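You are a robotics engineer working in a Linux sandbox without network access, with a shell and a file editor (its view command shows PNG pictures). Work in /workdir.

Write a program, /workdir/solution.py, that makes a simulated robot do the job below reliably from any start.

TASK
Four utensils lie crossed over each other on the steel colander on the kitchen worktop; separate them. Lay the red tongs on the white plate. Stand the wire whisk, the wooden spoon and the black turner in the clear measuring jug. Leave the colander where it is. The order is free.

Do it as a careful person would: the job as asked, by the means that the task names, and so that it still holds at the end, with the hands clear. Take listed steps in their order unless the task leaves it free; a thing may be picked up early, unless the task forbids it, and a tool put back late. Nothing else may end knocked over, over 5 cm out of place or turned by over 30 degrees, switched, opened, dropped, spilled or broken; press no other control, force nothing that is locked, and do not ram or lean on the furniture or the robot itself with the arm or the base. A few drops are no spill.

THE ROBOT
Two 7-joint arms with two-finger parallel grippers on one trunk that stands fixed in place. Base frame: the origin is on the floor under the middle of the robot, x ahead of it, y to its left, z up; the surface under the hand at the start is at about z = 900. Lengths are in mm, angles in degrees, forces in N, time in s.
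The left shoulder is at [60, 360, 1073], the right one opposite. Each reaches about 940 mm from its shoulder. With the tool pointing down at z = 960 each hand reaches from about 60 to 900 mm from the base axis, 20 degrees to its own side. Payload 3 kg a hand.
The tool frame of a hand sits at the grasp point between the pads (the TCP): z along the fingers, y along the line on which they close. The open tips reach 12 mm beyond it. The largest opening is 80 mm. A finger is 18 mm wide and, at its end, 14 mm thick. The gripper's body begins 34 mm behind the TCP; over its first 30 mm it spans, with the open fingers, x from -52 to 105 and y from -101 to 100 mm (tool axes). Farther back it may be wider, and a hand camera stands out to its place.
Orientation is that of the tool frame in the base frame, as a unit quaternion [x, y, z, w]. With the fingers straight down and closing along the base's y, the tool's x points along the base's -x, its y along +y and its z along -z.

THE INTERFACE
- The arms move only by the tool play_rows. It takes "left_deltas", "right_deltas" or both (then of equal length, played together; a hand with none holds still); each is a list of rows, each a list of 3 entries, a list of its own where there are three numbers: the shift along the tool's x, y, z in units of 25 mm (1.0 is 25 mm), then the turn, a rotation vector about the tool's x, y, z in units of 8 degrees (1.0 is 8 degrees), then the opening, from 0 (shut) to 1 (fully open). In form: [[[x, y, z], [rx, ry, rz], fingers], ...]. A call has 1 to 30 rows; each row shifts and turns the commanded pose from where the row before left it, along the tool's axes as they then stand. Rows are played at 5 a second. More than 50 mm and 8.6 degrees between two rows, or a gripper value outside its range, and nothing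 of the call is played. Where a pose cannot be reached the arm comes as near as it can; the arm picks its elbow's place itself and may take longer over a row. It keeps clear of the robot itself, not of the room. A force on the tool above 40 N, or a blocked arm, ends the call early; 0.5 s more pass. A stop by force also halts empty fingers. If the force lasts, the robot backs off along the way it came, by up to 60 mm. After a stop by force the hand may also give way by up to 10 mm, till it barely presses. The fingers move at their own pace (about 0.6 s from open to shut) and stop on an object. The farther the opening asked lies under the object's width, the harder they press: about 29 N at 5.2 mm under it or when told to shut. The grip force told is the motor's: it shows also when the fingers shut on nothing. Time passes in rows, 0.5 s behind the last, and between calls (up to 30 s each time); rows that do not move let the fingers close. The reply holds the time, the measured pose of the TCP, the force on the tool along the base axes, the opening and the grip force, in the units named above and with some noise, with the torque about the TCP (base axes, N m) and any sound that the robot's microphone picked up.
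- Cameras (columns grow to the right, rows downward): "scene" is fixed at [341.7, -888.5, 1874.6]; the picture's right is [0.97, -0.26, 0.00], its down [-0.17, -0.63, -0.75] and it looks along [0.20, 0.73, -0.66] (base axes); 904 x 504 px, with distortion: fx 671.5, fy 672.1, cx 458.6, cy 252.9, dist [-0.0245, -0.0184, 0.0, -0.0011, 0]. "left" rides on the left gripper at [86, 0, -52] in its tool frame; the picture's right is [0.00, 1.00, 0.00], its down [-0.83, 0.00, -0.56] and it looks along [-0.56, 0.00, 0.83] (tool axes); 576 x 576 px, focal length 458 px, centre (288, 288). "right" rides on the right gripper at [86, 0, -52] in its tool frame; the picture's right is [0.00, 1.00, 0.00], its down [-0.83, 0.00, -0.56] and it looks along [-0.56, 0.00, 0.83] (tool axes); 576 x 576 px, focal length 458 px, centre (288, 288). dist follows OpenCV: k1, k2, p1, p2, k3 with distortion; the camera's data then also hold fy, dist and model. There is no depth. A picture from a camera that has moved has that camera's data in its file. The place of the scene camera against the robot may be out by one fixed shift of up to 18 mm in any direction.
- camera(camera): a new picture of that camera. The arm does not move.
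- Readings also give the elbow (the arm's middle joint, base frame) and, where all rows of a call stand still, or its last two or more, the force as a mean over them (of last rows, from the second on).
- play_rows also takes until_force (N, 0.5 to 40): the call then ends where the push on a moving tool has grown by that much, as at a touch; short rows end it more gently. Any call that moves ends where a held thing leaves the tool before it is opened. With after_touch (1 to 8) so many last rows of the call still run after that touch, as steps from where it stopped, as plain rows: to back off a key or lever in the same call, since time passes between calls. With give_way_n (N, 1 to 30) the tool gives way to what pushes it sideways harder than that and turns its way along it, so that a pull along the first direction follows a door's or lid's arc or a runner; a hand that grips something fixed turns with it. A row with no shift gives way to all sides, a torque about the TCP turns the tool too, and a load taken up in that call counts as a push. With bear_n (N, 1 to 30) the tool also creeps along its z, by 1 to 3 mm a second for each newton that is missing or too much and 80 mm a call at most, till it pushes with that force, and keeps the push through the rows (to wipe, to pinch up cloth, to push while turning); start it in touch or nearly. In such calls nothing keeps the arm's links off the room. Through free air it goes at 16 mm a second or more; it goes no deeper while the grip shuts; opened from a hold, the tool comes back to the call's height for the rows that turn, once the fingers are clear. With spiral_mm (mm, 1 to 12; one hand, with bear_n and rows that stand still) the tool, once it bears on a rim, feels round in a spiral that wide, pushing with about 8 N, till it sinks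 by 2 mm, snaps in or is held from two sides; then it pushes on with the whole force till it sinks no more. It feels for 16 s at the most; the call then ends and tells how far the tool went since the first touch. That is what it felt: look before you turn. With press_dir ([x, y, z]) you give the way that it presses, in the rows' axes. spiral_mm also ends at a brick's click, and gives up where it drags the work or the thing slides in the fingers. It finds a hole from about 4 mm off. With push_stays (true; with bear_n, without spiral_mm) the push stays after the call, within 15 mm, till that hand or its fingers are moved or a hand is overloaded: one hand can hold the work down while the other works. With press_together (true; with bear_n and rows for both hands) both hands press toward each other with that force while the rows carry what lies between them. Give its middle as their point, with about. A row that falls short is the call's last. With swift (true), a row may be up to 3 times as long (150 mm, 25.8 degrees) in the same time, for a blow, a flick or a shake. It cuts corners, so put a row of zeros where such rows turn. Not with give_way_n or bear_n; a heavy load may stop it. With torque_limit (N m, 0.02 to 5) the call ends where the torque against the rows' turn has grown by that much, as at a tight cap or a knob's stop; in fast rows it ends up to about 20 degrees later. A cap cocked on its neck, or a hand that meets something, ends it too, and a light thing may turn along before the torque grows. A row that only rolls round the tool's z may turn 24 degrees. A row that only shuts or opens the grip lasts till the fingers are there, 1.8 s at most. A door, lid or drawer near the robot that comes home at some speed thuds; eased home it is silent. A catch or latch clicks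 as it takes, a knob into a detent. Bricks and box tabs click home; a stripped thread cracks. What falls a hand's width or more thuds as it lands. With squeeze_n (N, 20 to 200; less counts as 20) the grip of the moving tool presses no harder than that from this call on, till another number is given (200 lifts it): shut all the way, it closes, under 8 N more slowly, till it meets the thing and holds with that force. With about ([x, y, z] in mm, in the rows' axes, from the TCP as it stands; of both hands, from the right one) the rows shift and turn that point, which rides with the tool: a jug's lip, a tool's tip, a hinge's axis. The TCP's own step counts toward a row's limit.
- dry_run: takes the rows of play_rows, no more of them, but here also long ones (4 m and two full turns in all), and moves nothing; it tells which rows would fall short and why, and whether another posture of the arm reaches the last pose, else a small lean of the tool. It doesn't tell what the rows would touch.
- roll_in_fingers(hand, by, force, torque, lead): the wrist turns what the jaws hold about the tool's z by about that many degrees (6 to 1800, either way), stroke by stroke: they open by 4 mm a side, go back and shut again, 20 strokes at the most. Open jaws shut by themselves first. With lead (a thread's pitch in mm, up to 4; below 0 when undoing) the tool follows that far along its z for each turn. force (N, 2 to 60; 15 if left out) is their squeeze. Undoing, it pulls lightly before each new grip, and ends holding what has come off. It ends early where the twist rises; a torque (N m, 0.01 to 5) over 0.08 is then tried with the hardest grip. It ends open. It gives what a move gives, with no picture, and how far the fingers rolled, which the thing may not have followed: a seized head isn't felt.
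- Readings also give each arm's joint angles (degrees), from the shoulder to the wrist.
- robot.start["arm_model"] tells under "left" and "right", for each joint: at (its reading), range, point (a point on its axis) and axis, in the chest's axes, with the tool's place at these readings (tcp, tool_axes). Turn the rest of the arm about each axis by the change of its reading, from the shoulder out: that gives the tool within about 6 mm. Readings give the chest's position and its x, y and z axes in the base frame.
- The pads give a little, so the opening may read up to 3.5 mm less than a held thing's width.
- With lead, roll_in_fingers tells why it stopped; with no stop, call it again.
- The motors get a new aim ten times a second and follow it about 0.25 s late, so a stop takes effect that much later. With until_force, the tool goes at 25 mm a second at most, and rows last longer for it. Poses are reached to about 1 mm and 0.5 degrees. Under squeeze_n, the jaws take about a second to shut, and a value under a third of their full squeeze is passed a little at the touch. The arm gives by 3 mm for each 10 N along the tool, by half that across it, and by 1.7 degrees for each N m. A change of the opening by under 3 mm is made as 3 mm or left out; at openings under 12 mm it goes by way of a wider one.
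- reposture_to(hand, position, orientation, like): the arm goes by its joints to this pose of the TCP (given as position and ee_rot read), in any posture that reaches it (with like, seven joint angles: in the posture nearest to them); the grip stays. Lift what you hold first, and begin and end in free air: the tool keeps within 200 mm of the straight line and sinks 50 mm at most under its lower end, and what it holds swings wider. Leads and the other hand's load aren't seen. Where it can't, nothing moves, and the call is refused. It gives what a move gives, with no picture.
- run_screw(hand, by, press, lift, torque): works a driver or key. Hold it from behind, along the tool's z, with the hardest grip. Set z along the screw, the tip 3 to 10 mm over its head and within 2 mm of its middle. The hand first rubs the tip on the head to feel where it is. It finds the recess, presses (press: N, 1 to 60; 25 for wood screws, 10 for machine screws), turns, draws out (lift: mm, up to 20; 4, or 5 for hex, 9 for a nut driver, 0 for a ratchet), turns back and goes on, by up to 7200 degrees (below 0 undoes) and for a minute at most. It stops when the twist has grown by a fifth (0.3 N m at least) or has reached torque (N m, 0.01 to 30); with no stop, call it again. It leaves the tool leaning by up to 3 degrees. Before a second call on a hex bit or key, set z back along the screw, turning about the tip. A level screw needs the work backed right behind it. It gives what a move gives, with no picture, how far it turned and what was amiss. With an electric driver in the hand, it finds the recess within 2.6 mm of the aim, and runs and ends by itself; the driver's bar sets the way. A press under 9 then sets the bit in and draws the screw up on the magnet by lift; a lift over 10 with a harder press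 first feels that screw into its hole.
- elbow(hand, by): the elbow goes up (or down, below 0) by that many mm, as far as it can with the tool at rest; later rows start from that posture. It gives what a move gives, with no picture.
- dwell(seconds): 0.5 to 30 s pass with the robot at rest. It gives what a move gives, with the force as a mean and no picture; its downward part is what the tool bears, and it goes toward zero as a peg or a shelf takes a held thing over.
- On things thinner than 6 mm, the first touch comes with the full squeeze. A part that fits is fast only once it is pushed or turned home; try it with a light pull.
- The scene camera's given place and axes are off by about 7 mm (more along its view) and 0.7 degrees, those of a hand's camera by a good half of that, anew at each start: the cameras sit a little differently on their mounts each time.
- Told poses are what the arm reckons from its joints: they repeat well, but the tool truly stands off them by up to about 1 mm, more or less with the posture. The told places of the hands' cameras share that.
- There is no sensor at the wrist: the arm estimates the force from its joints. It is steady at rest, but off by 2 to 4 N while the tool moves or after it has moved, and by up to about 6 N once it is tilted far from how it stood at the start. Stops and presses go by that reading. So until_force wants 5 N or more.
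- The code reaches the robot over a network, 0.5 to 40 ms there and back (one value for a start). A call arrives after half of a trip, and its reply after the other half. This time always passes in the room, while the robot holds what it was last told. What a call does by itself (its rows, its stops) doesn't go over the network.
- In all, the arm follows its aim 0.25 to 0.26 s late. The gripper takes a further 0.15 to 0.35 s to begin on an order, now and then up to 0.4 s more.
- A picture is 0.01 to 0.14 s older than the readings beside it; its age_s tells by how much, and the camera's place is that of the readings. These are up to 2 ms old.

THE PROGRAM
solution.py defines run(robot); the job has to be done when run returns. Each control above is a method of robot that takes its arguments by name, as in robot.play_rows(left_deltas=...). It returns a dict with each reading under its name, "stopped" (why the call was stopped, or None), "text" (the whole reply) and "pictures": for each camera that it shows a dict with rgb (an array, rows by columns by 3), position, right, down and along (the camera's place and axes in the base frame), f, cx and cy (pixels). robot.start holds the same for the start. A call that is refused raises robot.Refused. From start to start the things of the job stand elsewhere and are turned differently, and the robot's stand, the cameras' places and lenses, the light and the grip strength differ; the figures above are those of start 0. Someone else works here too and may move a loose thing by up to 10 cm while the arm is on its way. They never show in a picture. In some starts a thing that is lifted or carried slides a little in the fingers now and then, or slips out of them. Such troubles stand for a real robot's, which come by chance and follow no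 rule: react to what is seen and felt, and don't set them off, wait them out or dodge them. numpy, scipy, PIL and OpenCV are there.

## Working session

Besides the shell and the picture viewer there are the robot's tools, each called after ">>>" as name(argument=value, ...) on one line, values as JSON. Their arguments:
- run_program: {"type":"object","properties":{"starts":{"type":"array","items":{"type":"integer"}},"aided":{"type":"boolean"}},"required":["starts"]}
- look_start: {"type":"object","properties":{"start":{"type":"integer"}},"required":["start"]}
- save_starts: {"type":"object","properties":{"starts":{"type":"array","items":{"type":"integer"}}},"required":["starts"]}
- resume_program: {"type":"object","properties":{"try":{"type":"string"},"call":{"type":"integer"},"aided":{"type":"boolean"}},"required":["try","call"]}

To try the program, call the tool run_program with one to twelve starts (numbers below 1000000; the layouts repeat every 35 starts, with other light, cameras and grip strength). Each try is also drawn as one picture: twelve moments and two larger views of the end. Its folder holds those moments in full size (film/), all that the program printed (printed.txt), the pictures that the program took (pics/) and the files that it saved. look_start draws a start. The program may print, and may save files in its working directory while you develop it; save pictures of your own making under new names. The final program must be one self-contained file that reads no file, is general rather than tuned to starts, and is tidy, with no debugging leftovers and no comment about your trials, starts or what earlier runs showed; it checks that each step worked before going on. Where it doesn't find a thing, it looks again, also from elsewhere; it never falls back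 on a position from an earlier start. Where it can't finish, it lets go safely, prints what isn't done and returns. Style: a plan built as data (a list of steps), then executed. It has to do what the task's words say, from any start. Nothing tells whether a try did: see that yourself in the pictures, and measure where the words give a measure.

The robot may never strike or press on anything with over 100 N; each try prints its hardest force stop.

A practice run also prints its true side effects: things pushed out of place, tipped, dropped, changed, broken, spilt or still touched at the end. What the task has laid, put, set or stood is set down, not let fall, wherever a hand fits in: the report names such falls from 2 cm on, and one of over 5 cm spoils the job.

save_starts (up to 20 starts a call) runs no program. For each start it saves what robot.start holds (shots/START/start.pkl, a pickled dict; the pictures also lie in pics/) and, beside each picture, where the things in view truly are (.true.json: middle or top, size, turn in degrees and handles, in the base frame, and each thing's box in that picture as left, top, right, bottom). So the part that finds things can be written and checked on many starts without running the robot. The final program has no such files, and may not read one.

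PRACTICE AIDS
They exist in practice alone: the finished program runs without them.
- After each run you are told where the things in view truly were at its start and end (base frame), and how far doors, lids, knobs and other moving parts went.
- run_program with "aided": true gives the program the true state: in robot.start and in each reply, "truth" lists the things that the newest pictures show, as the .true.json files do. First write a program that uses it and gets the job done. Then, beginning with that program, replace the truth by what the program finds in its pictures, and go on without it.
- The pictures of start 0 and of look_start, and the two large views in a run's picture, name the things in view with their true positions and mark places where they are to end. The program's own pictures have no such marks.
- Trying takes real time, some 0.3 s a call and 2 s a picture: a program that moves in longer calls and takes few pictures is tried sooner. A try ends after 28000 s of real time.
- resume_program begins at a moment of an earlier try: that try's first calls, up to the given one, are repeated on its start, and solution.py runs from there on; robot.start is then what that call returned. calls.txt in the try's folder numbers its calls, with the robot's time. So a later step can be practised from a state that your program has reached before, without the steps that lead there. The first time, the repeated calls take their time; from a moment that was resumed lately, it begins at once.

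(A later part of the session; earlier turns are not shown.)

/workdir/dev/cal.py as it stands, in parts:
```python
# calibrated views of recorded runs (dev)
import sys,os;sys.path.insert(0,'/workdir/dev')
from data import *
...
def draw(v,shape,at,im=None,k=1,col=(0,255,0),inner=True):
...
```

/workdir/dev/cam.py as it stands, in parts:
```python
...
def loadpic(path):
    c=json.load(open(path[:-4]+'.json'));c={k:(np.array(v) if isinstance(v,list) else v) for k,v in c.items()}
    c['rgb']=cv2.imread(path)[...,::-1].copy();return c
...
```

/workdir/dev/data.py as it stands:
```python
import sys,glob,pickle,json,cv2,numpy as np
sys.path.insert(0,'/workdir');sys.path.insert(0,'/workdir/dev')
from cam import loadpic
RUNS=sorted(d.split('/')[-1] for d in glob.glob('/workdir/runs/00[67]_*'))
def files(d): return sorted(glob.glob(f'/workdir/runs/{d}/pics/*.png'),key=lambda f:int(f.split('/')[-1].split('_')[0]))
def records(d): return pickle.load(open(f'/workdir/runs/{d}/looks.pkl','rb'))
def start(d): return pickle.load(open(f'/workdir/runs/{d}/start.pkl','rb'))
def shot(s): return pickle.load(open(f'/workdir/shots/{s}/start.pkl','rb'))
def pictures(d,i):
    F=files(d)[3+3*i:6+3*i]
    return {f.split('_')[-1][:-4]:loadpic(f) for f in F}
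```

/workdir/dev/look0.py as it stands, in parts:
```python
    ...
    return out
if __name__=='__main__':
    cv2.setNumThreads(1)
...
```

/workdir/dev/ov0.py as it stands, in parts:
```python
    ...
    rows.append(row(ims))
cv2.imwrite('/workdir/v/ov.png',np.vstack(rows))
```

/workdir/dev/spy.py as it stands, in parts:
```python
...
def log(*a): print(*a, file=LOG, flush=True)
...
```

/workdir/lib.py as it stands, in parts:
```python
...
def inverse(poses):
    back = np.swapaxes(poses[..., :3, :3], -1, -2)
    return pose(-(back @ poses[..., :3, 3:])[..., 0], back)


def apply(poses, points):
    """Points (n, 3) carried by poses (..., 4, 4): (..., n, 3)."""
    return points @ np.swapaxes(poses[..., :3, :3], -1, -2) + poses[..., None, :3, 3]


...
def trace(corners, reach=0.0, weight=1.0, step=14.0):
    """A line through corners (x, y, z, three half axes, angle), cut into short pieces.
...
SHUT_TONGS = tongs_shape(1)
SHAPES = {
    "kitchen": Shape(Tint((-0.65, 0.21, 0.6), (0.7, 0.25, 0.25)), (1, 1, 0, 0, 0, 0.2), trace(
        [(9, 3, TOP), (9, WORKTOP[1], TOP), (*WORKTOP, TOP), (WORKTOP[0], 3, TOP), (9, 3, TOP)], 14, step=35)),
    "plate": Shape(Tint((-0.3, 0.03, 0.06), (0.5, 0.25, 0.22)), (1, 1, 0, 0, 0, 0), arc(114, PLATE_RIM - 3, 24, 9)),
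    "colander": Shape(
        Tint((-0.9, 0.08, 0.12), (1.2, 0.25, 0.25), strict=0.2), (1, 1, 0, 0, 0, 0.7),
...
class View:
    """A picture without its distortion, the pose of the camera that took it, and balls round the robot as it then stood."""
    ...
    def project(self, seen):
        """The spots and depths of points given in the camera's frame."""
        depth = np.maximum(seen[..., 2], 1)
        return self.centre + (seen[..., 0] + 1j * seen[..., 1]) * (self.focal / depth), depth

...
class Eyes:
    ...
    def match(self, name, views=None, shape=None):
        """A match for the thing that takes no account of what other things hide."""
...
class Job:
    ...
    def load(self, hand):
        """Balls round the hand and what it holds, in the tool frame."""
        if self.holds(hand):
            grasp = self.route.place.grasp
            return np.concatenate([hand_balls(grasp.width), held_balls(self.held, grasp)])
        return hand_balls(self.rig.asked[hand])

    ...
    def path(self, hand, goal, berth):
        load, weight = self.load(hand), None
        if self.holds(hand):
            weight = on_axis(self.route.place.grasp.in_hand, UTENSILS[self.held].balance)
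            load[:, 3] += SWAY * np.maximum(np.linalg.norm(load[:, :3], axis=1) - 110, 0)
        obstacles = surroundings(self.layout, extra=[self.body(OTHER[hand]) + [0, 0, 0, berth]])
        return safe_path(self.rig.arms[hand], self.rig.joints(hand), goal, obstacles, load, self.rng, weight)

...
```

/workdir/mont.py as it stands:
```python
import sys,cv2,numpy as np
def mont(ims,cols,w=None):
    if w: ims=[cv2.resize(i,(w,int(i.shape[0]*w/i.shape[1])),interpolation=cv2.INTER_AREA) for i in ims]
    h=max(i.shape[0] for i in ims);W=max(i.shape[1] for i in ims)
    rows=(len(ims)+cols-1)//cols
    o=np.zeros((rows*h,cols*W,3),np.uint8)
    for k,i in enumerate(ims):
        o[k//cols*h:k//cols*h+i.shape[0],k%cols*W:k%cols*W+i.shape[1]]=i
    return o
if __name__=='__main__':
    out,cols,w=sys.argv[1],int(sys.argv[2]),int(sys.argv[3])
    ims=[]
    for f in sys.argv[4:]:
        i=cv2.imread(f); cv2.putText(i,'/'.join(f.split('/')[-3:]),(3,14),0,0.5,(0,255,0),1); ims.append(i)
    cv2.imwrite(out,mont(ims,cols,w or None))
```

>>> run_program(starts=[1,2,4,6,7,8,9,10], aided=true)

```text
start 1: the program ran to its end; ended at 721 s after 344 calls; force stops 0; side effects: none; picture: runs/010_start1/film.png
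truly, at the start (base frame, mm): tongs middle [785.0, -85.0, 1048.0], turned -90.0 degrees; dinner plate middle [730.0, 145.0, 912.0], turned -90.0 degrees; whisk middle [899.0, -87.0, 1044.0], turned -79.0 degrees; measuring jug middle [777.0, -280.0, 972.0], turned -178.0 degrees; wooden spoon middle [810.0, -140.0, 1032.0], turned 0.0 degrees; turner middle [811.0, -51.0, 1032.0], turned 0.0 degrees; colander middle [810.0, -90.0, 962.0], turned 0.0 degrees
truly, at the end (base frame, mm): tongs middle [705.0, 123.0, 934.0], turned -160.0 degrees; dinner plate middle [730.0, 145.0, 912.0], turned -90.0 degrees; whisk middle [795.0, -279.0, 1034.0], turned 71.0 degrees; measuring jug middle [773.0, -296.0, 972.0], turned 160.0 degrees; wooden spoon middle [751.0, -322.0, 1033.0], turned -125.0 degrees; turner middle [777.0, -356.0, 1042.0], turned -122.0 degrees; colander middle [810.0, -90.0, 962.0], turned 0.0 degrees; hood light switch middle [875.0, -380.0, 1395.0], turned to 7.0 degrees (shut -7.0, open 7.0); microwave door middle [872.0, 36.0, 1542.0], turned to 0.0 degrees (shut 0.0, open 100.0); microwave timer dial middle [844.0, -189.0, 1500.0], turned to 0.0 degrees (shut 0.0, open 300.0); hood fan slider middle [875.0, -630.0, 1390.0], slid to 0.0 (shut 0.0, open 60.0)
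truly, parts that move: microwave timer dial turns from 0 (shut) to 300 (open) degrees: 0 at the start, 0 to 0 on the way, 0 at the end; front left hob knob turns from 0 (shut) to 240 (open) degrees: 0 at the start, 0 to 0 on the way, 0 at the end; back left hob knob turns from 0 (shut) to 240 (open) degrees: 0 at the start, 0 to 0 on the way, 0 at the end; oven function knob turns from 0 (shut) to 120 (open) degrees: 0 at the start, 0 to 0 on the way, 0 at the end; microwave door turns from 0 (shut) to 100 (open) degrees: 0 at the start, 0 to 0 on the way, 0 at the end; top kitchen drawer slides from 0 (shut) to 410 (open) mm: 0 at the start, 0 to 0 on the way, 0 at the end; middle kitchen drawer slides from 0 (shut) to 410 (open) mm: 0 at the start, 0 to 0 on the way, 0 at the end; hood light switch turns from -7 (shut) to 7 (open) degrees: 7 at the start, 7 to 7 on the way, 7 at the end
Planning anew: the whisk does not lie as it seemed to.
Planning anew: the whisk does not lie as it seemed to.
Trouble in take: the right arm was stopped: stopped in row 3 (right hand): the force on the tool changed by as much as was asked; the commanded pose now lies on the row's line, as far along as the tool got.
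Planning anew: the spoon was laid down for a new grasp.
Trouble in take: the spoon slipped out of the fingers.
Trouble in inspect: the turner is no longer where it was.
All four utensils are in place.

start 2: the program ran to its end; ended at 356 s after 202 calls; force stops 0; side effects: none; picture: runs/010_start2/film.png
truly, at the start (base frame, mm): tongs middle [932.0, -174.0, 1048.0], turned 170.0 degrees; dinner plate middle [730.0, 145.0, 912.0], turned -90.0 degrees; whisk middle [910.0, -286.0, 1044.0], turned -179.0 degrees; measuring jug middle [666.0, -261.0, 972.0], turned 18.0 degrees; wooden spoon middle [874.0, -189.0, 1032.0], turned -100.0 degrees; turner middle [962.0, -206.0, 1032.0], turned -100.0 degrees; colander middle [923.0, -198.0, 962.0], turned -100.0 degrees; hood light switch middle [875.0, -380.0, 1395.0], turned to 7.0 degrees (shut -7.0, open 7.0)
truly, at the end (base frame, mm): tongs middle [717.0, 130.0, 939.0], turned 179.0 degrees; dinner plate middle [730.0, 145.0, 912.0], turned -90.0 degrees; whisk middle [651.0, -295.0, 1029.0], turned -80.0 degrees; measuring jug middle [664.0, -260.0, 972.0], turned 20.0 degrees; wooden spoon middle [651.0, -223.0, 1031.0], turned 69.0 degrees; turner middle [591.0, -297.0, 1045.0], turned -125.0 degrees; colander middle [923.0, -198.0, 962.0], turned -100.0 degrees; front left hob knob middle [573.0, -385.0, 815.0], turned to 0.0 degrees (shut 0.0, open 240.0); hood light switch middle [875.0, -380.0, 1395.0], turned to 7.0 degrees (shut -7.0, open 7.0)
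truly, parts that move: hood light switch turns from -7 (shut) to 7 (open) degrees: 7 at the start, 7 to 7 on the way, 7 at the end; front left hob knob turns from 0 (shut) to 240 (open) degrees: 0 at the start, 0 to 0 on the way, 0 at the end; back left hob knob turns from 0 (shut) to 240 (open) degrees: 0 at the start, 0 to 0 on the way, 0 at the end; oven function knob turns from 0 (shut) to 120 (open) degrees: 0 at the start, 0 to 0 on the way, 0 at the end; top kitchen drawer slides from 0 (shut) to 410 (open) mm: 0 at the start, 0 to 0 on the way, 0 at the end; middle kitchen drawer slides from 0 (shut) to 410 (open) mm: 0 at the start, 0 to 0 on the way, 0 at the end; hood fan slider slides from 0 (shut) to 60 (open) mm: 0 at the start, 0 to 0 on the way, 0 at the end; oven temperature knob turns from 0 (shut) to 250 (open) degrees: 0 at the start, 0 to 0 on the way, 0 at the end
All four utensils are in place.

start 4: the program ran to its end; ended at 366 s after 188 calls; force stops 0; side effects: none; picture: runs/010_start4/film.png
truly, at the start (base frame, mm): tongs middle [916.0, -67.0, 1048.0], turned 90.0 degrees; dinner plate middle [672.0, 216.0, 912.0], turned -10.0 degrees; whisk middle [802.0, -64.0, 1044.0], turned 101.0 degrees; measuring jug middle [614.0, -198.0, 972.0], turned -36.0 degrees; wooden spoon middle [891.0, -13.0, 1032.0], turned 180.0 degrees; turner middle [890.0, -102.0, 1032.0], turned 179.0 degrees; colander middle [891.0, -62.0, 962.0], turned 180.0 degrees; microwave door middle [822.0, 86.0, 1542.0], turned to 0.0 degrees (shut 0.0, open 100.0)
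truly, at the end (base frame, mm): tongs middle [677.0, 215.0, 936.0], turned 9.0 degrees; dinner plate middle [671.0, 216.0, 912.0], turned -9.0 degrees; whisk middle [622.0, -217.0, 1027.0], turned -62.0 degrees; measuring jug middle [614.0, -197.0, 972.0], turned -36.0 degrees; wooden spoon middle [601.0, -146.0, 1031.0], turned 116.0 degrees; turner middle [554.0, -149.0, 1037.0], turned 121.0 degrees; colander middle [891.0, -62.0, 962.0], turned 180.0 degrees; hood light switch middle [825.0, -330.0, 1395.0], turned to 7.0 degrees (shut -7.0, open 7.0); front left hob knob middle [523.0, -335.0, 815.0], turned to 0.0 degrees (shut 0.0, open 240.0); hood fan slider middle [825.0, -580.0, 1390.0], slid to 0.0 (shut 0.0, open 60.0); back left hob knob middle [523.0, -390.0, 815.0], turned to 0.0 degrees (shut 0.0, open 240.0); microwave door middle [822.0, 86.0, 1542.0], turned to 0.0 degrees (shut 0.0, open 100.0); oven function knob middle [522.0, -458.0, 818.0], turned to 0.0 degrees (shut 0.0, open 120.0)
truly, parts that move: microwave door turns from 0 (shut) to 100 (open) degrees: 0 at the start, 0 to 0 on the way, 0 at the end; front left hob knob turns from 0 (shut) to 240 (open) degrees: 0 at the start, 0 to 0 on the way, 0 at the end; back left hob knob turns from 0 (shut) to 240 (open) degrees: 0 at the start, 0 to 0 on the way, 0 at the end; top kitchen drawer slides from 0 (shut) to 410 (open) mm: 0 at the start, 0 to 0 on the way, 0 at the end; hood light switch turns from -7 (shut) to 7 (open) degrees: 7 at the start, 7 to 7 on the way, 7 at the end; oven function knob turns from 0 (shut) to 120 (open) degrees: 0 at the start, 0 to 0 on the way, 0 at the end; hood fan slider slides from 0 (shut) to 60 (open) mm: 0 at the start, 0 to 0 on the way, 0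 at the end
Planning anew: no hand can take the tongs now.
Trouble in put: no place for the tongs as it is held.
Trouble in choose_place: no place for the tongs as it is held.
Trouble in choose_place: no place for the tongs as it is held.
Trouble in choose_place: no place for the tongs as it is held.
Trouble in choose_place: no place for the tongs as it is held.
All four utensils are in place.

start 6: the program ran to its end; ended at 531 s after 283 calls; force stops 0; side effects: none; picture: runs/010_start6/film.png
truly, at the start (base frame, mm): tongs middle [916.0, -185.0, 1048.0], turned 87.0 degrees; dinner plate middle [779.0, 155.0, 912.0], turned -2.0 degrees; whisk middle [802.0, -178.0, 1044.0], turned 98.0 degrees; measuring jug middle [624.0, -265.0, 972.0], turned -90.0 degrees; wooden spoon middle [893.0, -130.0, 1032.0], turned 177.0 degrees; turner middle [888.0, -218.0, 1032.0], turned 177.0 degrees; colander middle [891.0, -179.0, 962.0], turned 177.0 degrees; microwave door middle [822.0, 36.0, 1542.0], turned to 0.0 degrees (shut 0.0, open 100.0); microwave timer dial middle [794.0, -188.0, 1500.0], turned to 0.0 degrees (shut 0.0, open 300.0)
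truly, at the end (base frame, mm): tongs middle [787.0, 156.0, 936.0], turned 11.0 degrees; dinner plate middle [779.0, 155.0, 912.0], turned -2.0 degrees; whisk middle [627.0, -206.0, 1025.0], turned 85.0 degrees; measuring jug middle [624.0, -259.0, 972.0], turned -91.0 degrees; wooden spoon middle [631.0, -618.0, 908.0], turned -102.0 degrees; turner middle [588.0, -289.0, 1043.0], turned -106.0 degrees; colander middle [891.0, -179.0, 962.0], turned 177.0 degrees; front right hob knob middle [523.0, -762.0, 815.0], turned to 0.0 degrees (shut 0.0, open 240.0); back right hob knob middle [523.0, -706.0, 815.0], turned to 0.0 degrees (shut 0.0, open 240.0); oven temperature knob middle [522.0, -638.0, 818.0], turned to 0.0 degrees (shut 0.0, open 250.0); oven function knob middle [522.0, -508.0, 818.0], turned to 0.0 degrees (shut 0.0, open 120.0); hood fan slider middle [825.0, -630.0, 1390.0], slid to 0.0 (shut 0.0, open 60.0); back left hob knob middle [523.0, -440.0, 815.0], turned to 0.0 degrees (shut 0.0, open 240.0)
truly, parts that move: microwave door turns from 0 (shut) to 100 (open) degrees: 0 at the start, 0 to 0 on the way, 0 at the end; microwave timer dial turns from 0 (shut) to 300 (open) degrees: 0 at the start, 0 to 0 on the way, 0 at the end; front left hob knob turns from 0 (shut) to 240 (open) degrees: 0 at the start, 0 to 0 on the way, 0 at the end; microwave power dial turns from 0 (shut) to 180 (open) degrees: 180 at the start, 180 to 180 on the way, 180 at the end; back left hob knob turns from 0 (shut) to 240 (open) degrees: 0 at the start, 0 to 0 on the way, 0 at the end; top kitchen drawer slides from 0 (shut) to 410 (open) mm: 0 at the start, 0 to 0 on the way, 0 at the end; middle kitchen drawer slides from 0 (shut) to 410 (open) mm: 0 at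 the start, 0 to 0 on the way, 0 at the end; hood light switch turns from -7 (shut) to 7 (open) degrees: 7 at the start, 7 to 7 on the way, 7 at the end
Trouble in inspect: the spoon is not seen at the jug.
Planning anew: the spoon does not lie as it seemed to.
Planning anew: the spoon was laid down for a new grasp.
Planning anew: no hand can take the spoon now.
Planning anew: no hand can take the spoon now.
Planning anew: no hand can take the spoon now.
Planning anew: no hand can take the spoon now.
Not done: spoon to the jug

start 7: the program ran to its end; ended at 560 s after 265 calls; force stops 0; side effects: none; picture: runs/010_start7/film.png
truly, at the start (base frame, mm): tongs middle [733.0, -34.0, 1052.0], turned -90.0 degrees; dinner plate middle [680.0, 195.0, 912.0], turned -90.0 degrees; whisk middle [851.0, -35.0, 1044.0], turned -77.0 degrees; measuring jug middle [641.0, -214.0, 972.0], turned -86.0 degrees; wooden spoon middle [760.0, -89.0, 1032.0], turned 0.0 degrees; turner middle [761.0, -1.0, 1032.0], turned 0.0 degrees; colander middle [760.0, -40.0, 962.0], turned 0.0 degrees; microwave door middle [822.0, 86.0, 1542.0], turned to 0.0 degrees (shut 0.0, open 100.0)
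truly, at the end (base frame, mm): tongs middle [689.0, 213.0, 936.0], turned -1.0 degrees; dinner plate middle [680.0, 195.0, 912.0], turned -90.0 degrees; whisk middle [627.0, -229.0, 1031.0], turned -89.0 degrees; measuring jug middle [628.0, -214.0, 972.0], turned -73.0 degrees; turner middle [661.0, -158.0, 1040.0], turned 33.0 degrees; colander middle [745.0, -42.0, 962.0], turned 6.0 degrees; microwave door middle [822.0, 86.0, 1542.0], turned to 0.0 degrees (shut 0.0, open 100.0)
truly, parts that move: microwave door turns from 0 (shut) to 100 (open) degrees: 0 at the start, 0 to 0 on the way, 0 at the end; front left hob knob turns from 0 (shut) to 240 (open) degrees: 0 at the start, 0 to 0 on the way, 0 at the end; back left hob knob turns from 0 (shut) to 240 (open) degrees: 0 at the start, 0 to 0 on the way, 0 at the end; oven function knob turns from 0 (shut) to 120 (open) degrees: 0 at the start, 0 to 0 on the way, 0 at the end; top kitchen drawer slides from 0 (shut) to 410 (open) mm: 0 at the start, 0 to 0 on the way, 0 at the end; middle kitchen drawer slides from 0 (shut) to 410 (open) mm: 0 at the start, 0 to 0 on the way, 0 at the end; hood light switch turns from -7 (shut) to 7 (open) degrees: 7 at the start, 7 to 7 on the way, 7 at the end; microwave turntable turns from 0 (shut) to 90 (open) degrees: 0 at the start, 0 to 0 on the way, 0 at the end
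Trouble in put: the left arm cannot make way.
Trouble in choose_place: the left arm cannot make way.
Trouble in choose_place: the left arm cannot make way.
Trouble in choose_place: the left arm cannot make way.
Trouble in choose_place: the left arm cannot make way.
Trouble in choose_place: the left arm cannot make way.
Planning anew: the spoon was laid down for a new grasp.
Planning anew: no hand can take the spoon now.
Planning anew: the turner was laid down for a new grasp.
Trouble in inspect: the turner is not seen at the jug.
Planning anew: no hand can take the spoon now.
Planning anew: no hand can take the spoon now.
Planning anew: no hand can take the spoon now.
Planning anew: no hand can take the spoon now.
Not done: spoon to the jug

start 8: the program ran to its end; ended at 319 s after 178 calls; force stops 0; side effects: none; picture: runs/010_start8/film.png
truly, at the start (base frame, mm): tongs middle [785.0, -85.0, 1048.0], turned -90.0 degrees; dinner plate middle [850.0, 177.0, 912.0], turned 0.0 degrees; whisk middle [899.0, -87.0, 1044.0], turned -79.0 degrees; measuring jug middle [674.0, -265.0, 972.0], turned -90.0 degrees; wooden spoon middle [810.0, -140.0, 1032.0], turned 0.0 degrees; turner middle [811.0, -51.0, 1032.0], turned 0.0 degrees; colander middle [810.0, -90.0, 962.0], turned 0.0 degrees; microwave timer dial middle [844.0, -189.0, 1500.0], turned to 0.0 degrees (shut 0.0, open 300.0); microwave power dial middle [844.0, -189.0, 1590.0], turned to 180.0 degrees (shut 0.0, open 180.0)
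truly, at the end (base frame, mm): tongs middle [855.0, 191.0, 936.0], turned 17.0 degrees; dinner plate middle [850.0, 177.0, 912.0], turned 0.0 degrees; whisk middle [679.0, -279.0, 1029.0], turned -59.0 degrees; measuring jug middle [674.0, -265.0, 972.0], turned -90.0 degrees; wooden spoon middle [659.0, -292.0, 1034.0], turned -77.0 degrees; turner middle [727.0, -267.0, 1050.0], turned -50.0 degrees; colander middle [810.0, -90.0, 962.0], turned 0.0 degrees; microwave door middle [872.0, 36.0, 1542.0], turned to 0.0 degrees (shut 0.0, open 100.0); microwave timer dial middle [844.0, -189.0, 1500.0], turned to 0.0 degrees (shut 0.0, open 300.0); microwave power dial middle [844.0, -189.0, 1590.0], turned to 180.0 degrees (shut 0.0, open 180.0)
truly, parts that move: microwave timer dial turns from 0 (shut) to 300 (open) degrees: 0 at the start, 0 to 0 on the way, 0 at the end; microwave power dial turns from 0 (shut) to 180 (open) degrees: 180 at the start, 180 to 180 on the way, 180 at the end; front left hob knob turns from 0 (shut) to 240 (open) degrees: 0 at the start, 0 to 0 on the way, 0 at the end; back left hob knob turns from 0 (shut) to 240 (open) degrees: 0 at the start, 0 to 0 on the way, 0 at the end; oven function knob turns from 0 (shut) to 120 (open) degrees: 0 at the start, 0 to 0 on the way, 0 at the end; microwave door turns from 0 (shut) to 100 (open) degrees: 0 at the start, 0 to 0 on the way, 0 at the end; top kitchen drawer slides from 0 (shut) to 410 (open) mm: 0 at the start, 0 to 0 on the way, 0 at the end; middle kitchen drawer slides from 0 (shut) to 410 (open) mm: 0 at the start, 0 to 0 on the way, 0 at the end
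All four utensils are in place.

start 9: the program ran to its end; ended at 503 s after 273 calls; force stops 0; side effects: none; picture: runs/010_start9/film.png
truly, at the start (base frame, mm): tongs middle [735.0, -35.0, 1048.0], turned -90.0 degrees; dinner plate middle [711.0, 220.0, 912.0], turned -88.0 degrees; whisk middle [832.0, -40.0, 1042.0], turned -96.0 degrees; measuring jug middle [829.0, -218.0, 972.0], turned -171.0 degrees; wooden spoon middle [760.0, -90.0, 1032.0], turned 0.0 degrees; turner middle [761.0, -1.0, 1032.0], turned 0.0 degrees; colander middle [760.0, -40.0, 962.0], turned 0.0 degrees; hood light switch middle [825.0, -330.0, 1395.0], turned to 7.0 degrees (shut -7.0, open 7.0); microwave door middle [822.0, 86.0, 1542.0], turned to 0.0 degrees (shut 0.0, open 100.0)
truly, at the end (base frame, mm): tongs middle [689.0, 194.0, 936.0], turned 151.0 degrees; dinner plate middle [711.0, 220.0, 912.0], turned -88.0 degrees; whisk middle [848.0, -251.0, 1028.0], turned -88.0 degrees; measuring jug middle [829.0, -218.0, 972.0], turned -171.0 degrees; wooden spoon middle [866.0, -181.0, 1032.0], turned 34.0 degrees; turner middle [803.0, -177.0, 1039.0], turned 123.0 degrees; colander middle [760.0, -40.0, 962.0], turned 0.0 degrees; microwave door middle [822.0, 86.0, 1542.0], turned to 0.0 degrees (shut 0.0, open 100.0); hood light switch middle [825.0, -330.0, 1395.0], turned to 7.0 degrees (shut -7.0, open 7.0); hood fan slider middle [825.0, -580.0, 1390.0], slid to 0.0 (shut 0.0, open 60.0)
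truly, parts that move: hood light switch turns from -7 (shut) to 7 (open) degrees: 7 at the start, 7 to 7 on the way, 7 at the end; microwave door turns from 0 (shut) to 100 (open) degrees: 0 at the start, 0 to 0 on the way, 0 at the end; front left hob knob turns from 0 (shut) to 240 (open) degrees: 0 at the start, 0 to 0 on the way, 0 at the end; back left hob knob turns from 0 (shut) to 240 (open) degrees: 0 at the start, 0 to 0 on the way, 0 at the end; oven function knob turns from 0 (shut) to 120 (open) degrees: 0 at the start, 0 to 0 on the way, 0 at the end; top kitchen drawer slides from 0 (shut) to 410 (open) mm: 0 at the start, 0 to 0 on the way, 0 at the end; middle kitchen drawer slides from 0 (shut) to 410 (open) mm: 0 at the start, 0 to 0 on the way, 0 at the end; hood fan slider slides from 0 (shut) to 60 (open) mm: 0 at the start, 0 to 0 on the way, 0 at the end
Planning anew: the turner was laid down for a new grasp.
Trouble in take: the turner slipped out of the fingers.
All four utensils are in place.

start 10: the program ran to its end; ended at 368 s after 196 calls; force stops 0; side effects: none; picture: runs/010_start10/film.png
truly, at the start (base frame, mm): tongs middle [785.0, -85.0, 1048.0], turned -90.0 degrees; dinner plate middle [735.0, 173.0, 912.0], turned 97.0 degrees; whisk middle [899.0, -87.0, 1044.0], turned -79.0 degrees; measuring jug middle [674.0, -265.0, 972.0], turned -90.0 degrees; wooden spoon middle [810.0, -139.0, 1032.0], turned 0.0 degrees; turner middle [811.0, -50.0, 1032.0], turned 0.0 degrees; colander middle [810.0, -90.0, 962.0], turned 0.0 degrees; microwave timer dial middle [844.0, -188.0, 1500.0], turned to 0.0 degrees (shut 0.0, open 300.0); fridge door middle [563.0, 635.0, 1317.0], turned to 0.0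 degrees (shut 0.0, open 82.0); microwave door middle [872.0, 36.0, 1542.0], turned to 0.0 degrees (shut 0.0, open 100.0)
truly, at the end (base frame, mm): tongs middle [731.0, 154.0, 939.0], turned -150.0 degrees; dinner plate middle [735.0, 173.0, 912.0], turned 97.0 degrees; whisk middle [675.0, -280.0, 1029.0], turned -62.0 degrees; measuring jug middle [674.0, -264.0, 972.0], turned -90.0 degrees; wooden spoon middle [654.0, -291.0, 1035.0], turned -81.0 degrees; turner middle [711.0, -294.0, 1041.0], turned -68.0 degrees; colander middle [810.0, -90.0, 962.0], turned 0.0 degrees; microwave door middle [872.0, 36.0, 1542.0], turned to 0.0 degrees (shut 0.0, open 100.0); microwave timer dial middle [844.0, -188.0, 1500.0], turned to 0.0 degrees (shut 0.0, open 300.0)
truly, parts that move: microwave timer dial turns from 0 (shut) to 300 (open) degrees: 0 at the start, 0 to 0 on the way, 0 at the end; fridge door turns from 0 (shut) to 82 (open) degrees: 0 at the start, 0 to 0 on the way, 0 at the end; microwave door turns from 0 (shut) to 100 (open) degrees: 0 at the start, 0 to 0 on the way, 0 at the end; front left hob knob turns from 0 (shut) to 240 (open) degrees: 0 at the start, 0 to 0 on the way, 0 at the end; back left hob knob turns from 0 (shut) to 240 (open) degrees: 0 at the start, 0 to 0 on the way, 0 at the end; oven function knob turns from 0 (shut) to 120 (open) degrees: 0 at the start, 0 to 0 on the way, 0 at the end; top kitchen drawer slides from 0 (shut) to 410 (open) mm: 0 at the start, 0 to 0 on the way, 0 at the end; middle kitchen drawer slides from 0 (shut) to 410 (open) mm: 0 at the start, 0 to 0 on the way, 0 at the end
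Planning anew: the whisk does not lie as it seemed to.
All four utensils are in place.
```

```bash
cd /workdir; cat > dev/lg.py <<'EOF'
# lg.py run from to [names]: log between call numbers, perception rows cut to the names (two letters each)
import sys,re
d,a,b=sys.argv[1],int(sys.argv[2]),int(sys.argv[3]);names=sys.argv[4].split(',') if len(sys.argv)>4 else []
n=0
for l in open(f'/workdir/runs/{d}/log.txt'):
    l=l.rstrip();m=re.match(r'\s*#(\d+)',l)
    if m: n=int(m[1])
    if not a<=n<=b: continue
    if l.startswith('    E'):
        m=re.match(r'    (E\d+ \w+) v\d+ t\d+ (.*)',l);keep=[p for p in m[2].split('|') if p[:2] in names or (p[:2]=='sh' and m[2][:2] in names)]
        if keep: print('   ',m[1],'|'.join(keep))
    else:
        l=re.sub(r' tcp .*','',l);l=re.sub(r'\.0\b','',l);l=re.sub(r'; the commanded.*','',l);l=re.sub(r'\[[^\]]*\] -> ','',l);l=re.sub(r' +',' ',l)
        print(l[:150])
EOF
python3 dev/lg.py 010_start6 100 300 sp,ju | head -120
```

```text
 #111 t217 play_rows moved whisk [646, -222, 1027] z [885, 1170] yaw 43
    E21 fol ju e2,0 q40/1.1|sp e2,2 q68/1.2
#115 t219 inspect whisk
    E22 fol ju e2,1 q44/2.0|sp e4,3 q70/1.7
#120 t225 choose_route spoon
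 route r191p-20r10:0.8 jug 3.3 cpu 4
#120 t225 take spoon
    E23 fol ju e2,1 q45/1.2|sp e1,2 q60/1.2
 #138 t261 inhand spoon [95. -1. 34. 39. -1. 14.] w 9.9
 width 9.9 of 12
#139 t262 put spoon
    E24 fin sp e2,4 q73/1.3|shift [-0. -1. -2. -1.  1. -0.]
    E25 fol ju e2,0 q42/0.9
    E26 fin sp e3,5 q71/1.2|shift [-1. -0. -0. -1.  0. -0.]
    E27 fol ju e3,0 q44/0.8
 #158 t298 play_rows moved spoon [641, -292, 1034] z [894, 1174] yaw -101
 #159 t300 play_rows moved whisk [657, -233, 1031] z [886, 1176] yaw 29
 #159 t300 play_rows moved jug [629, -269, 975] z [895, 1055] yaw -94
 #159 t300 play_rows moved spoon [650, -303, 1041] z [908, 1174] yaw -91
    E28 fol ju e3,-0 m11 q21/1.2>20/1.3|sp e314,277 m326 q0/1.3>52/1.3
#162 t300 inspect spoon
 #163 t306 play_rows moved whisk [652, -222, 1027] z [885, 1170] yaw 38
 #163 t306 play_rows moved jug [626, -263, 972] z [900, 1045] yaw -94
 #163 t306 play_rows moved spoon [631, -288, 1030] z [892, 1169] yaw -101
    E29 fol ju e1,-2 m8 q42/1.6|sp e298,300 m47 q2/1.8>42/1.6
 TROUBLE the spoon is not seen at the jug
#168 t310 survey
    E30 upd ju e2,2 q49/1.5
    E31 upd ju e1,1 q46/3.3|sp e298,300 q41/3.2
    E32 adj ju e0,-2 q|sp e288,309 m13 q
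#183 t329 choose_route turner
 route r181p-10r-20:1.1 jug 5.7 cpu 5
#183 t329 take turner
    E33 fol ju e2,-0 q45/1.0|sp e289,308 m5 q50/0.8
 #200 t388 inhand turner [-121. -4. 23. -17. -3. 5.] w 8.7
 width 8.7 of 9.5
#201 t388 put turner
    E35 fol ju e3,-1 q40/1.1|sp e288,309 q36/0.9
    E37 fol ju e2,-1 q42/1.1|sp e289,308 q36/0.8
 #219 t424 play_rows moved whisk [653, -225, 1027] z [882, 1172] yaw 38
 #219 t424 play_rows moved spoon [635, -289, 1032] z [892, 1171] yaw -102
 #219 t424 play_rows moved turner [587, -288, 1044] z [895, 1192] yaw -110
    E38 fol ju e2,0 q26/1.6>26/1.6|sp e288,310 m6 q42/1.4
#223 t425 inspect turner
    E39 fol ju e3,1 q43/1.7|sp e288,309 m5 q36/1.6
#229 t437 choose_route spoon
 route r61p20r-30:2.4 spare spot 4.5 cpu 4
#229 t437 take spoon
    E40 fol ju e4,2 m6 q37/1.7|sp e301,297 m20 q52/1.5
 CHANGE the spoon does not lie as it seemed to
 width 36 of 12
#243 t465 choose_route spoon
 route r101p30r60:1.6 spare spot 6.3 cpu 3
#243 t465 take spoon
    E41 fol ju e3,3 q24/1.3>22/1.3|sp e301,297 q52/1.3
 #256 t491 play_rows moved whisk [627, -206, 1025] z [884, 1166] yaw 84
 #256 t491 play_rows moved jug [624, -259, 972] z [900, 1045] yaw -91
 #256 t491 inhand spoon [96. 0. 52. 44. -1. 25.] w 10.4
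 width 10.4 of 12
#257 t493 put spoon
    E42 fin sp e301,297 q59/1.0|shift [-5.  3. 10.  4. -2. -6.]
    E43 fol ju e5,0 q36/1.2
    E44 fin sp e299,298 q52/0.9|shift [ 1.  1. -1. -1. -1.  2.]
    E45 fol ju e4,0 q40/1.2
 #273 t522 play_rows moved spoon [631, -618, 908] z [895, 921] yaw -102
    E46 fol ju e4,1 q40/1.2|sp e296,302 m22 q40/1.2
#277 t523 inspect spoon
    E47 fol ju e4,0 q41/1.2|sp e302,296 m11 q51/1.7
 CHANGE the spoon was laid down for a new grasp
#283 t531 choose_route spoon
 CHANGE no hand can take the spoon now
 route r101p30r60:1.6 spare spot 6.3 cpu 1
#283 t531 choose_route spoon
 CHANGE no hand can take the spoon now
 route r101p30r60:1.6 spare spot 6.3 cpu 1
#283 t531 choose_route spoon
 CHANGE no hand can take the spoon now
 route r101p30r60:1.6 spare spot 6.3 cpu 1
#283 t531 choose_route spoon
 CHANGE no hand can take the spoon now
 route r101p30r60:1.6 spare spot 6.3 cpu 1
real 2353 cpu 398
```

```bash
cd /workdir && cat > dev/ev.py <<'EOF'
# ev.py run:event:name ... -> the event's last views with estimate (green) and truth (magenta)
import sys;sys.path.insert(0,'/workdir/dev')
from cal import *
from cam import loadpic
def trace_of(d): return pickle.load(open(f'/workdir/runs/{d}/trace.pkl','rb'))
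def views_of(d,e):
    F=files(d);return [View(c,loadpic(F[3+i]),cam,rob) for c,i,cam,rob in e['views']]
if __name__=='__main__':
    ims=[];S=int(sys.argv[1])
    for a in sys.argv[2:]:
        d,i,n=a.split(':');e=trace_of(d)['events'][int(i)];sh=SHUT_TONGS if e['held']==n=='tongs' else SHAPES[n];tr=e['truth'].get(n,e['est'].get(n))
        for v in views_of(d,e)[-3:]:
            k=S/170 if v.name=='scene' else S/576
            im=draw(v,sh,tr,None,k,(255,0,255),False)
            if n in e['est']: draw(v,sh,e['est'][n],im,k,(0,255,0),False)
            if v.name=='scene':
                z=v.project(apply(inverse(v.camera)@tr,sh.middle[None]))[0][0]*k;im=np.pad(im,((S//2,S),(S//2,S),(0,0)));im=im[int(z.imag):int(z.imag)+S,int(z.real):int(z.real)+S].copy()
            cv2.putText(im,f'{d[9:]}:{i} {v.name}',(3,14),0,.5,(0,0,255));ims.append(im[:S,:S])
    cv2.imwrite('/workdir/v/ov.png',mont(ims,3 if len(ims)<=6 and S>320 else 6))
EOF
ls runs/010_start6/pics | head -14 | tr '\n' ' '; python3 dev/ev.py 430 010_start6:28:spoon 010_start6:29:spoon
```

```text
000_left.json 000_left.png 000_right.json 000_right.png 000_scene.json 000_scene.png 001_left.json 001_left.png 002_right.json 002_right.png 003_scene.json 003_scene.png 007_right.json 007_right.png 
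```

View /workdir/v/ov.png

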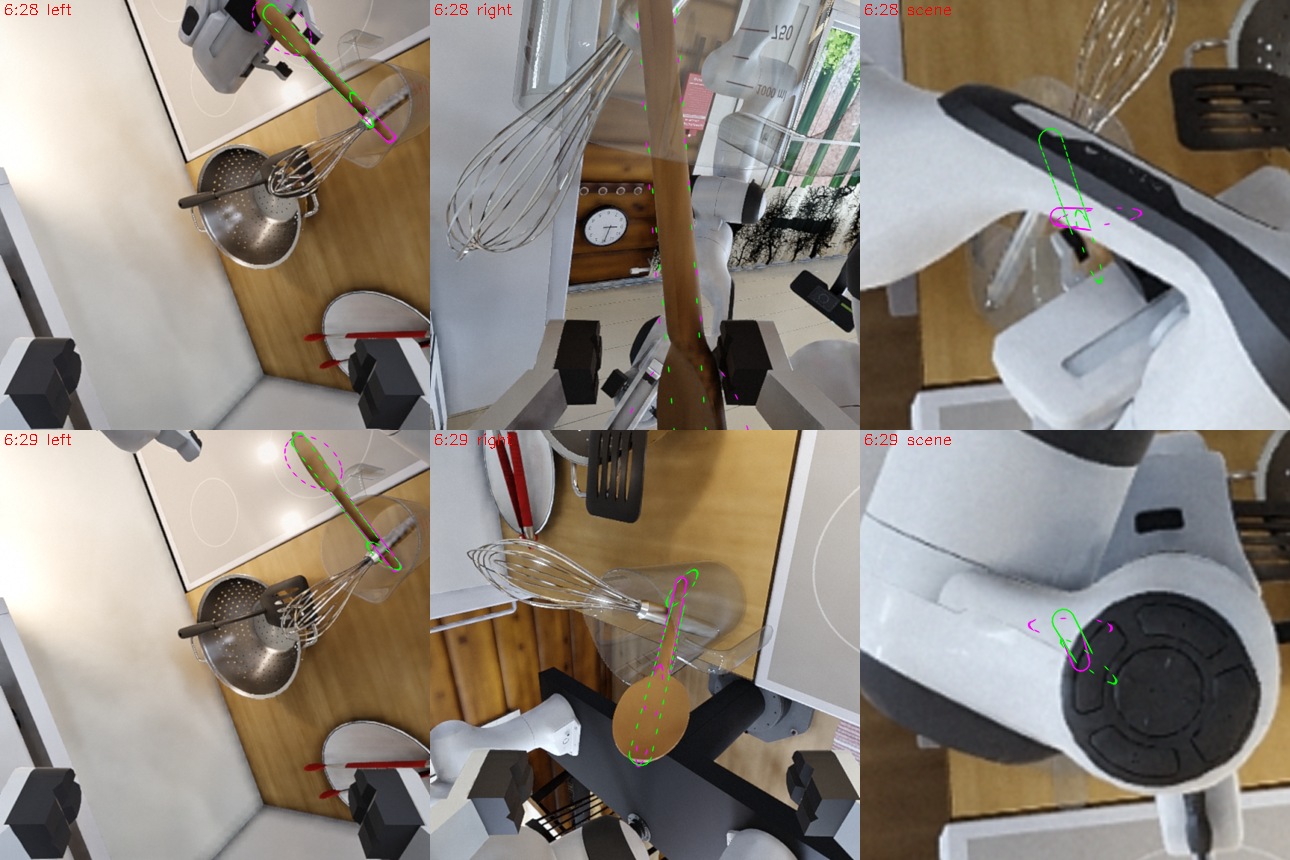

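```bash
cd /workdir && python3 dev/lg.py 010_start7 95 300 sp,tu | grep -v '^#.*choose_place' | awk '!/fol/ || /m[0-9][0-9]|!|\?/' | head -100
```

```text
 #95 REFUSED it found no way there; nothing moved left [ 154. 65. -126. 86. 23. 61. -169.] [ 141. 58. -127. 82. 28. 61. -166.] [ 67. 39. -60. 73. -41.
 #96 REFUSED it found no way there; nothing moved left [ 154. 65. -126. 86. 23. 61. -169.] [ 141. 58. -127. 82. 28. 61. -166.] [ 67. 39. -60. 73. -41.
 #97 REFUSED it found no way there; nothing moved left [ 147. 62. -127. 84. 26. 61. -168.] [ 141. 58. -127. 82. 28. 61. -166.] [ 67. 39. -60. 73. -41.
 TROUBLE the left arm cannot make way
 route r230p10r30:1.6 jug 1.4 cpu 8
 TROUBLE the left arm cannot make way
 route r230p10r30:1.6 spare spot 1.4 cpu 8
 TROUBLE the left arm cannot make way
 route r230p10r30:1.6 spare spot 1.4 cpu 8
 TROUBLE the left arm cannot make way
 route r230p10r30:1.6 spare spot 1.4 cpu 8
 TROUBLE the left arm cannot make way
 route r230p10r30:1.6 spare spot 1.4 cpu 8
 #98 STOPPED stopped in row 12 (right hand): the force on the tool changed by as much as was asked
 #98 t230 inhand whisk [-173. -25. -19. -95. -7. -1.] w 51.9
 #98 t230 play_rows moved jug [633, -217, 974] z [896, 1052] yaw -75
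 #99 t231 play_rows moved whisk [644, -226, 1033] z [890, 1176] yaw -73
 #99 t231 play_rows moved jug [630, -214, 972] z [900, 1045] yaw -75
 #100 t233 play_rows moved whisk [621, -231, 1029] z [884, 1174] yaw -93
#100 t233 survey
    E18 upd sp e33,33 m4 q44/3.6|tu e3,5 m125 q14/3.7>57/3.7
    E19 adj sp e37,37 q|tu e4,6 q
#122 t273 choose_route spoon
 route r131p10r-30:0.5 spare spot 2.9 cpu 7
#122 t273 take spoon
 #133 t321 inhand spoon [-69. 0. -10. -10. 1. -2.] w 10.7
 #133 t321 play_rows moved turner [662, -79, 1008] z [915, 1102] yaw 26
 width 10.7 of 12
#134 t323 put spoon
    E21 fin sp e3,6 q67/0.5|shift [-31.  -2.  -1. -29.   1. -10.]
    E22 fol tu e2,4 m21 q67/1.4
 route r131p10r-30:0.5 spare spot 2 cpu 4
    E23 fin sp e2,4 q68/0.9|shift [ 0. -0.  1.  0.  1.  1.]
    E25 fin sp e4,2 q65/0.9|shift [1. 1. 1. 1. 1. 1.]
 #157 t362 play_rows moved spoon [726, -624, 908] z [895, 921] yaw 139
    E27 fol sp e3,3 m17 q67/1.4|tu e2,4 q53/0.6
#161 t364 inspect spoon
 CHANGE the spoon was laid down for a new grasp
#167 t373 choose_route spoon
 CHANGE no hand can take the spoon now
 route r131p10r-30:0.5 spare spot 2 cpu 4
#167 t373 choose_route turner
 route r171p20r0:0.5 spare spot 2.1 cpu 5
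#167 t373 take turner
 #186 t416 inhand turner [-105. 2. -34. -7. 1. 5.] w 8.4
 width 8.4 of 9.5
#187 t418 put turner
    E30 fin tu e2,2 q54/0.7|shift [ 1. -0.  1. -0.  0.  5.]
    E32 fin tu e3,3 q61/0.7|shift [-0.  2.  1. -0. -1.  1.]
 #203 t450 play_rows moved turner [730, -516, 910] z [900, 919] yaw 142
#207 t452 inspect turner
 CHANGE the turner was laid down for a new grasp
#213 t460 choose_route turner
 route r202p-10r0:0.6 jug 2.2 cpu 4
#213 t460 take turner
 #226 t490 inhand turner [-141. -1. 32. -37. -1. 15.] w 8.7
 width 8.7 of 9.5
#227 t492 put turner
    E37 fin tu e3,8 q52/1.7|shift [ 0. -1.  1.  1. -2.  6.]
    E39 fin tu e3,7 q51/1.5|shift [-0.  2. -2.  0. -0.  2.]
 #243 t526 play_rows moved whisk [627, -229, 1031] z [889, 1172] yaw -89
 #243 t526 play_rows moved turner [661, -158, 1040] z [899, 1181] yaw 33
    E41 fol sp e3,2 q51/1.3|tu e2,2 m49 q42/2.0
#247 t528 inspect turner
    E42 fol sp e3,2 q58/0.6|tu? e2,2 q8/1.8>7/1.8
 TROUBLE the turner is not seen at the jug
#254 t541 survey
    E44 upd sp e3,3 q67/1.4|tu e2,4 q23/5.1
    E45 adj sp e3,3 q|tu e3,4 q
#265 t560 choose_route spoon
 CHANGE no hand can take the spoon now
 route r202p-10r0:0.6 jug 2.2 cpu 1
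#265 t560 choose_route spoon
 CHANGE no hand can take the spoon now
 route r202p-10r0:0.6 jug 2.2 cpu 1
#265 t560 choose_route spoon
 CHANGE no hand can take the spoon now
 route r202p-10r0:0.6 jug 2.2 cpu 1
#265 t560 choose_route spoon
 CHANGE no hand can take the spoon now
 route r202p-10r0:0.6 jug 2.2 cpu 1
real 2898 cpu 449
```

View /workdir/runs/010_start7/film.png

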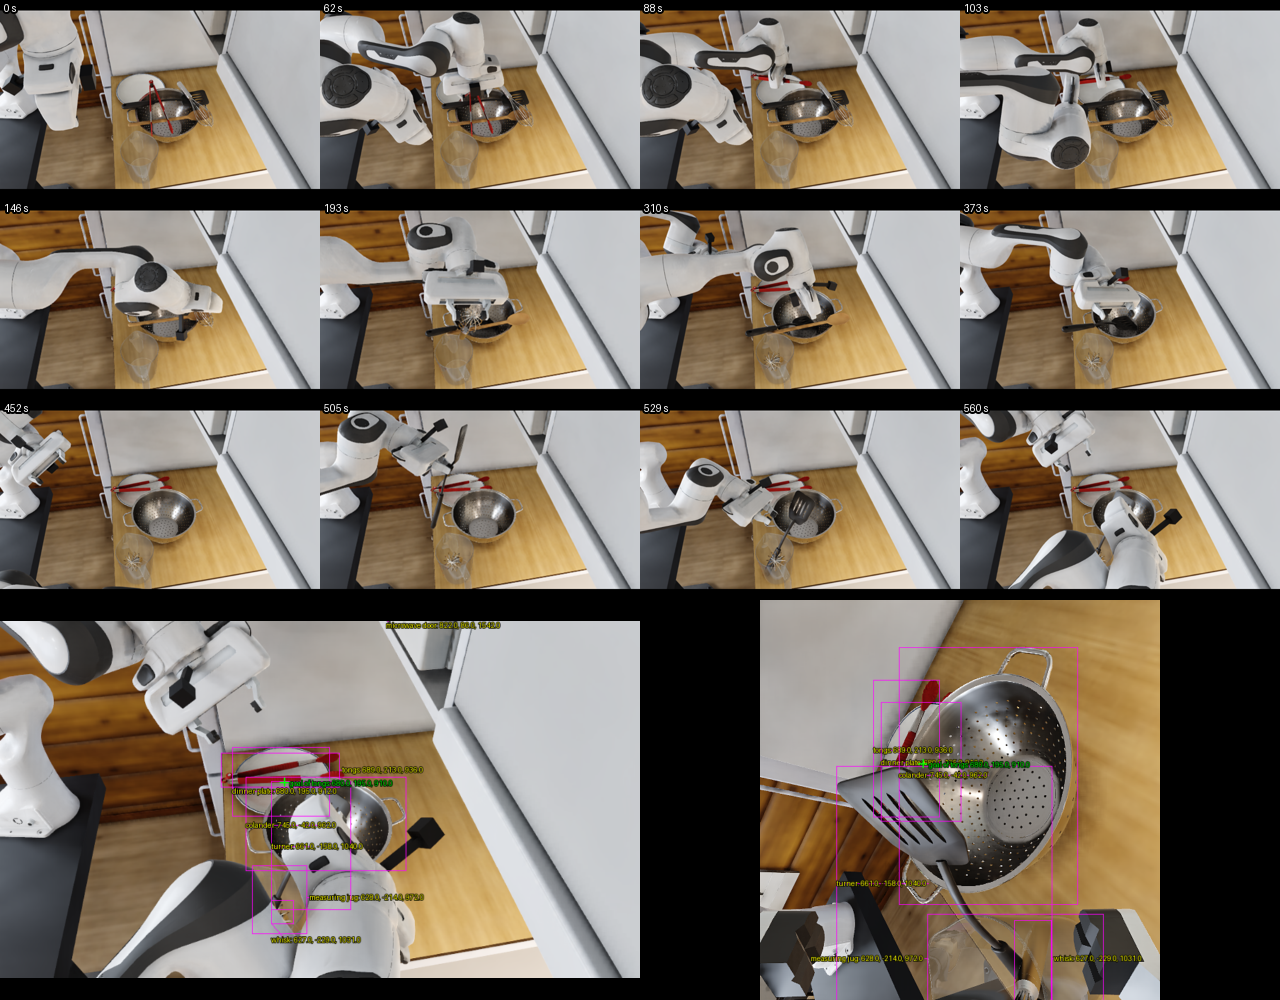

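```bash
cd /workdir && python3 dev/lg.py 010_start7 52 84 wh | head -50; grep -m3 REFUSED runs/010_start7/log.txt; grep -n -E '^(6[0-9]|7[0-9]|8[0-2]) ' runs/010_start7/calls.txt | cut -d: -f2 | cut -c1-40 | tr '\n' ';'
```

```text
 #53 t111 play_rows moved tongs [689, 213, 936] z [917, 955] yaw -1
    E12 fol wh e4,28 q55/1.1
#57 t113 inspect tongs
    E13 fol wh e3,28 q55/1.4
#65 t121 choose_route whisk
 route r230p10r30:1.6 jug 2 cpu 12
#65 t121 take whisk
    E14 fol wh e4,29 q40/0.8>55/0.8
 #79 t159 inhand whisk [-172. -6. 28. -91. 3. 21.] w 53.9
 #80 t161 inhand whisk [-151. -14. 92. -80. -1. 55.] w 53.6
 width 53.6 of 56
#80 t161 put whisk
 #81 t163 inhand whisk [-162. -15. 69. -86. -2. 43.] w 53.4
 #81 t163 reposture_to moved spoon [758, -97, 1032] z [1023, 1041] yaw -4
 #81 t163 reposture_to moved turner [720, -59, 1030] z [1017, 1043] yaw 2
 #82 t165 inhand whisk [-167. -32. 56. -91. -10. 38.] w 52.8
 #82 t165 reposture_to moved spoon [751, -114, 1032] z [1023, 1041] yaw 4
 #82 t165 reposture_to moved turner [672, -93, 1014] z [945, 1084] yaw 14
 #82 t165 reposture_to moved colander [745, -42, 962] z [900, 1025] yaw 6
 #83 t166 inhand whisk [-174. -26. 24. -95. -7. 22.] w 52.2
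 #83 t166 reposture_to moved jug [638, -230, 975] z [894, 1057] yaw -91
 #83 t166 reposture_to moved turner [668, -87, 1008] z [915, 1101] yaw 31
 #84 t166 inhand whisk [-174. -26. 18. -95. -7. 18.] w 52.2
 #84 t166 reposture_to moved jug [638, -239, 977] z [888, 1067] yaw -96
  #90 REFUSED it found no way there; nothing moved left [ 154.   65. -126.   86.   23.   61. -169.] [ 133.   54. -128.   81.   30.   64. -167.] [ 67.  39. -60.  73. -41. 100. -97.]
  #91 REFUSED it found no way there; nothing moved left [ 154.   65. -126.   86.   23.   61. -169.] [ 133.   54. -128.   81.   30.   64. -167.] [ 67.  39. -60.  73. -41. 100. -97.]
  #94 REFUSED it found no way there; nothing moved left [ 147.   62. -127.   84.   27.   61. -168.] [ 141.   58. -127.   82.   28.   61. -166.] [ 67.  39. -60.  73. -41. 100. -97.]
60 119.0 s reposture_to;61 120.0 s reposture_to;62 121.3 s reposture_to;63 121.4 s camera;64 121.5 s camera;65 121.6 s camera;66 138.7 s reposture_to;67 140.7 s reposture_to;68 141.7 s play_rows;69 143.6 s reposture_to;70 145.0 s reposture_to;71 146.3 s reposture_to;72 147.8 s reposture_to;73 147.8 s camera;74 147.9 s camera;75 148.0 s camera;76 153.1 s play_rows;77 155.1 s play_rows;78 156.9 s play_rows;79 158.7 s play_rows;80 160.6 s play_rows;81 163.2 s reposture_to;82 164.6 s reposture_to;
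```

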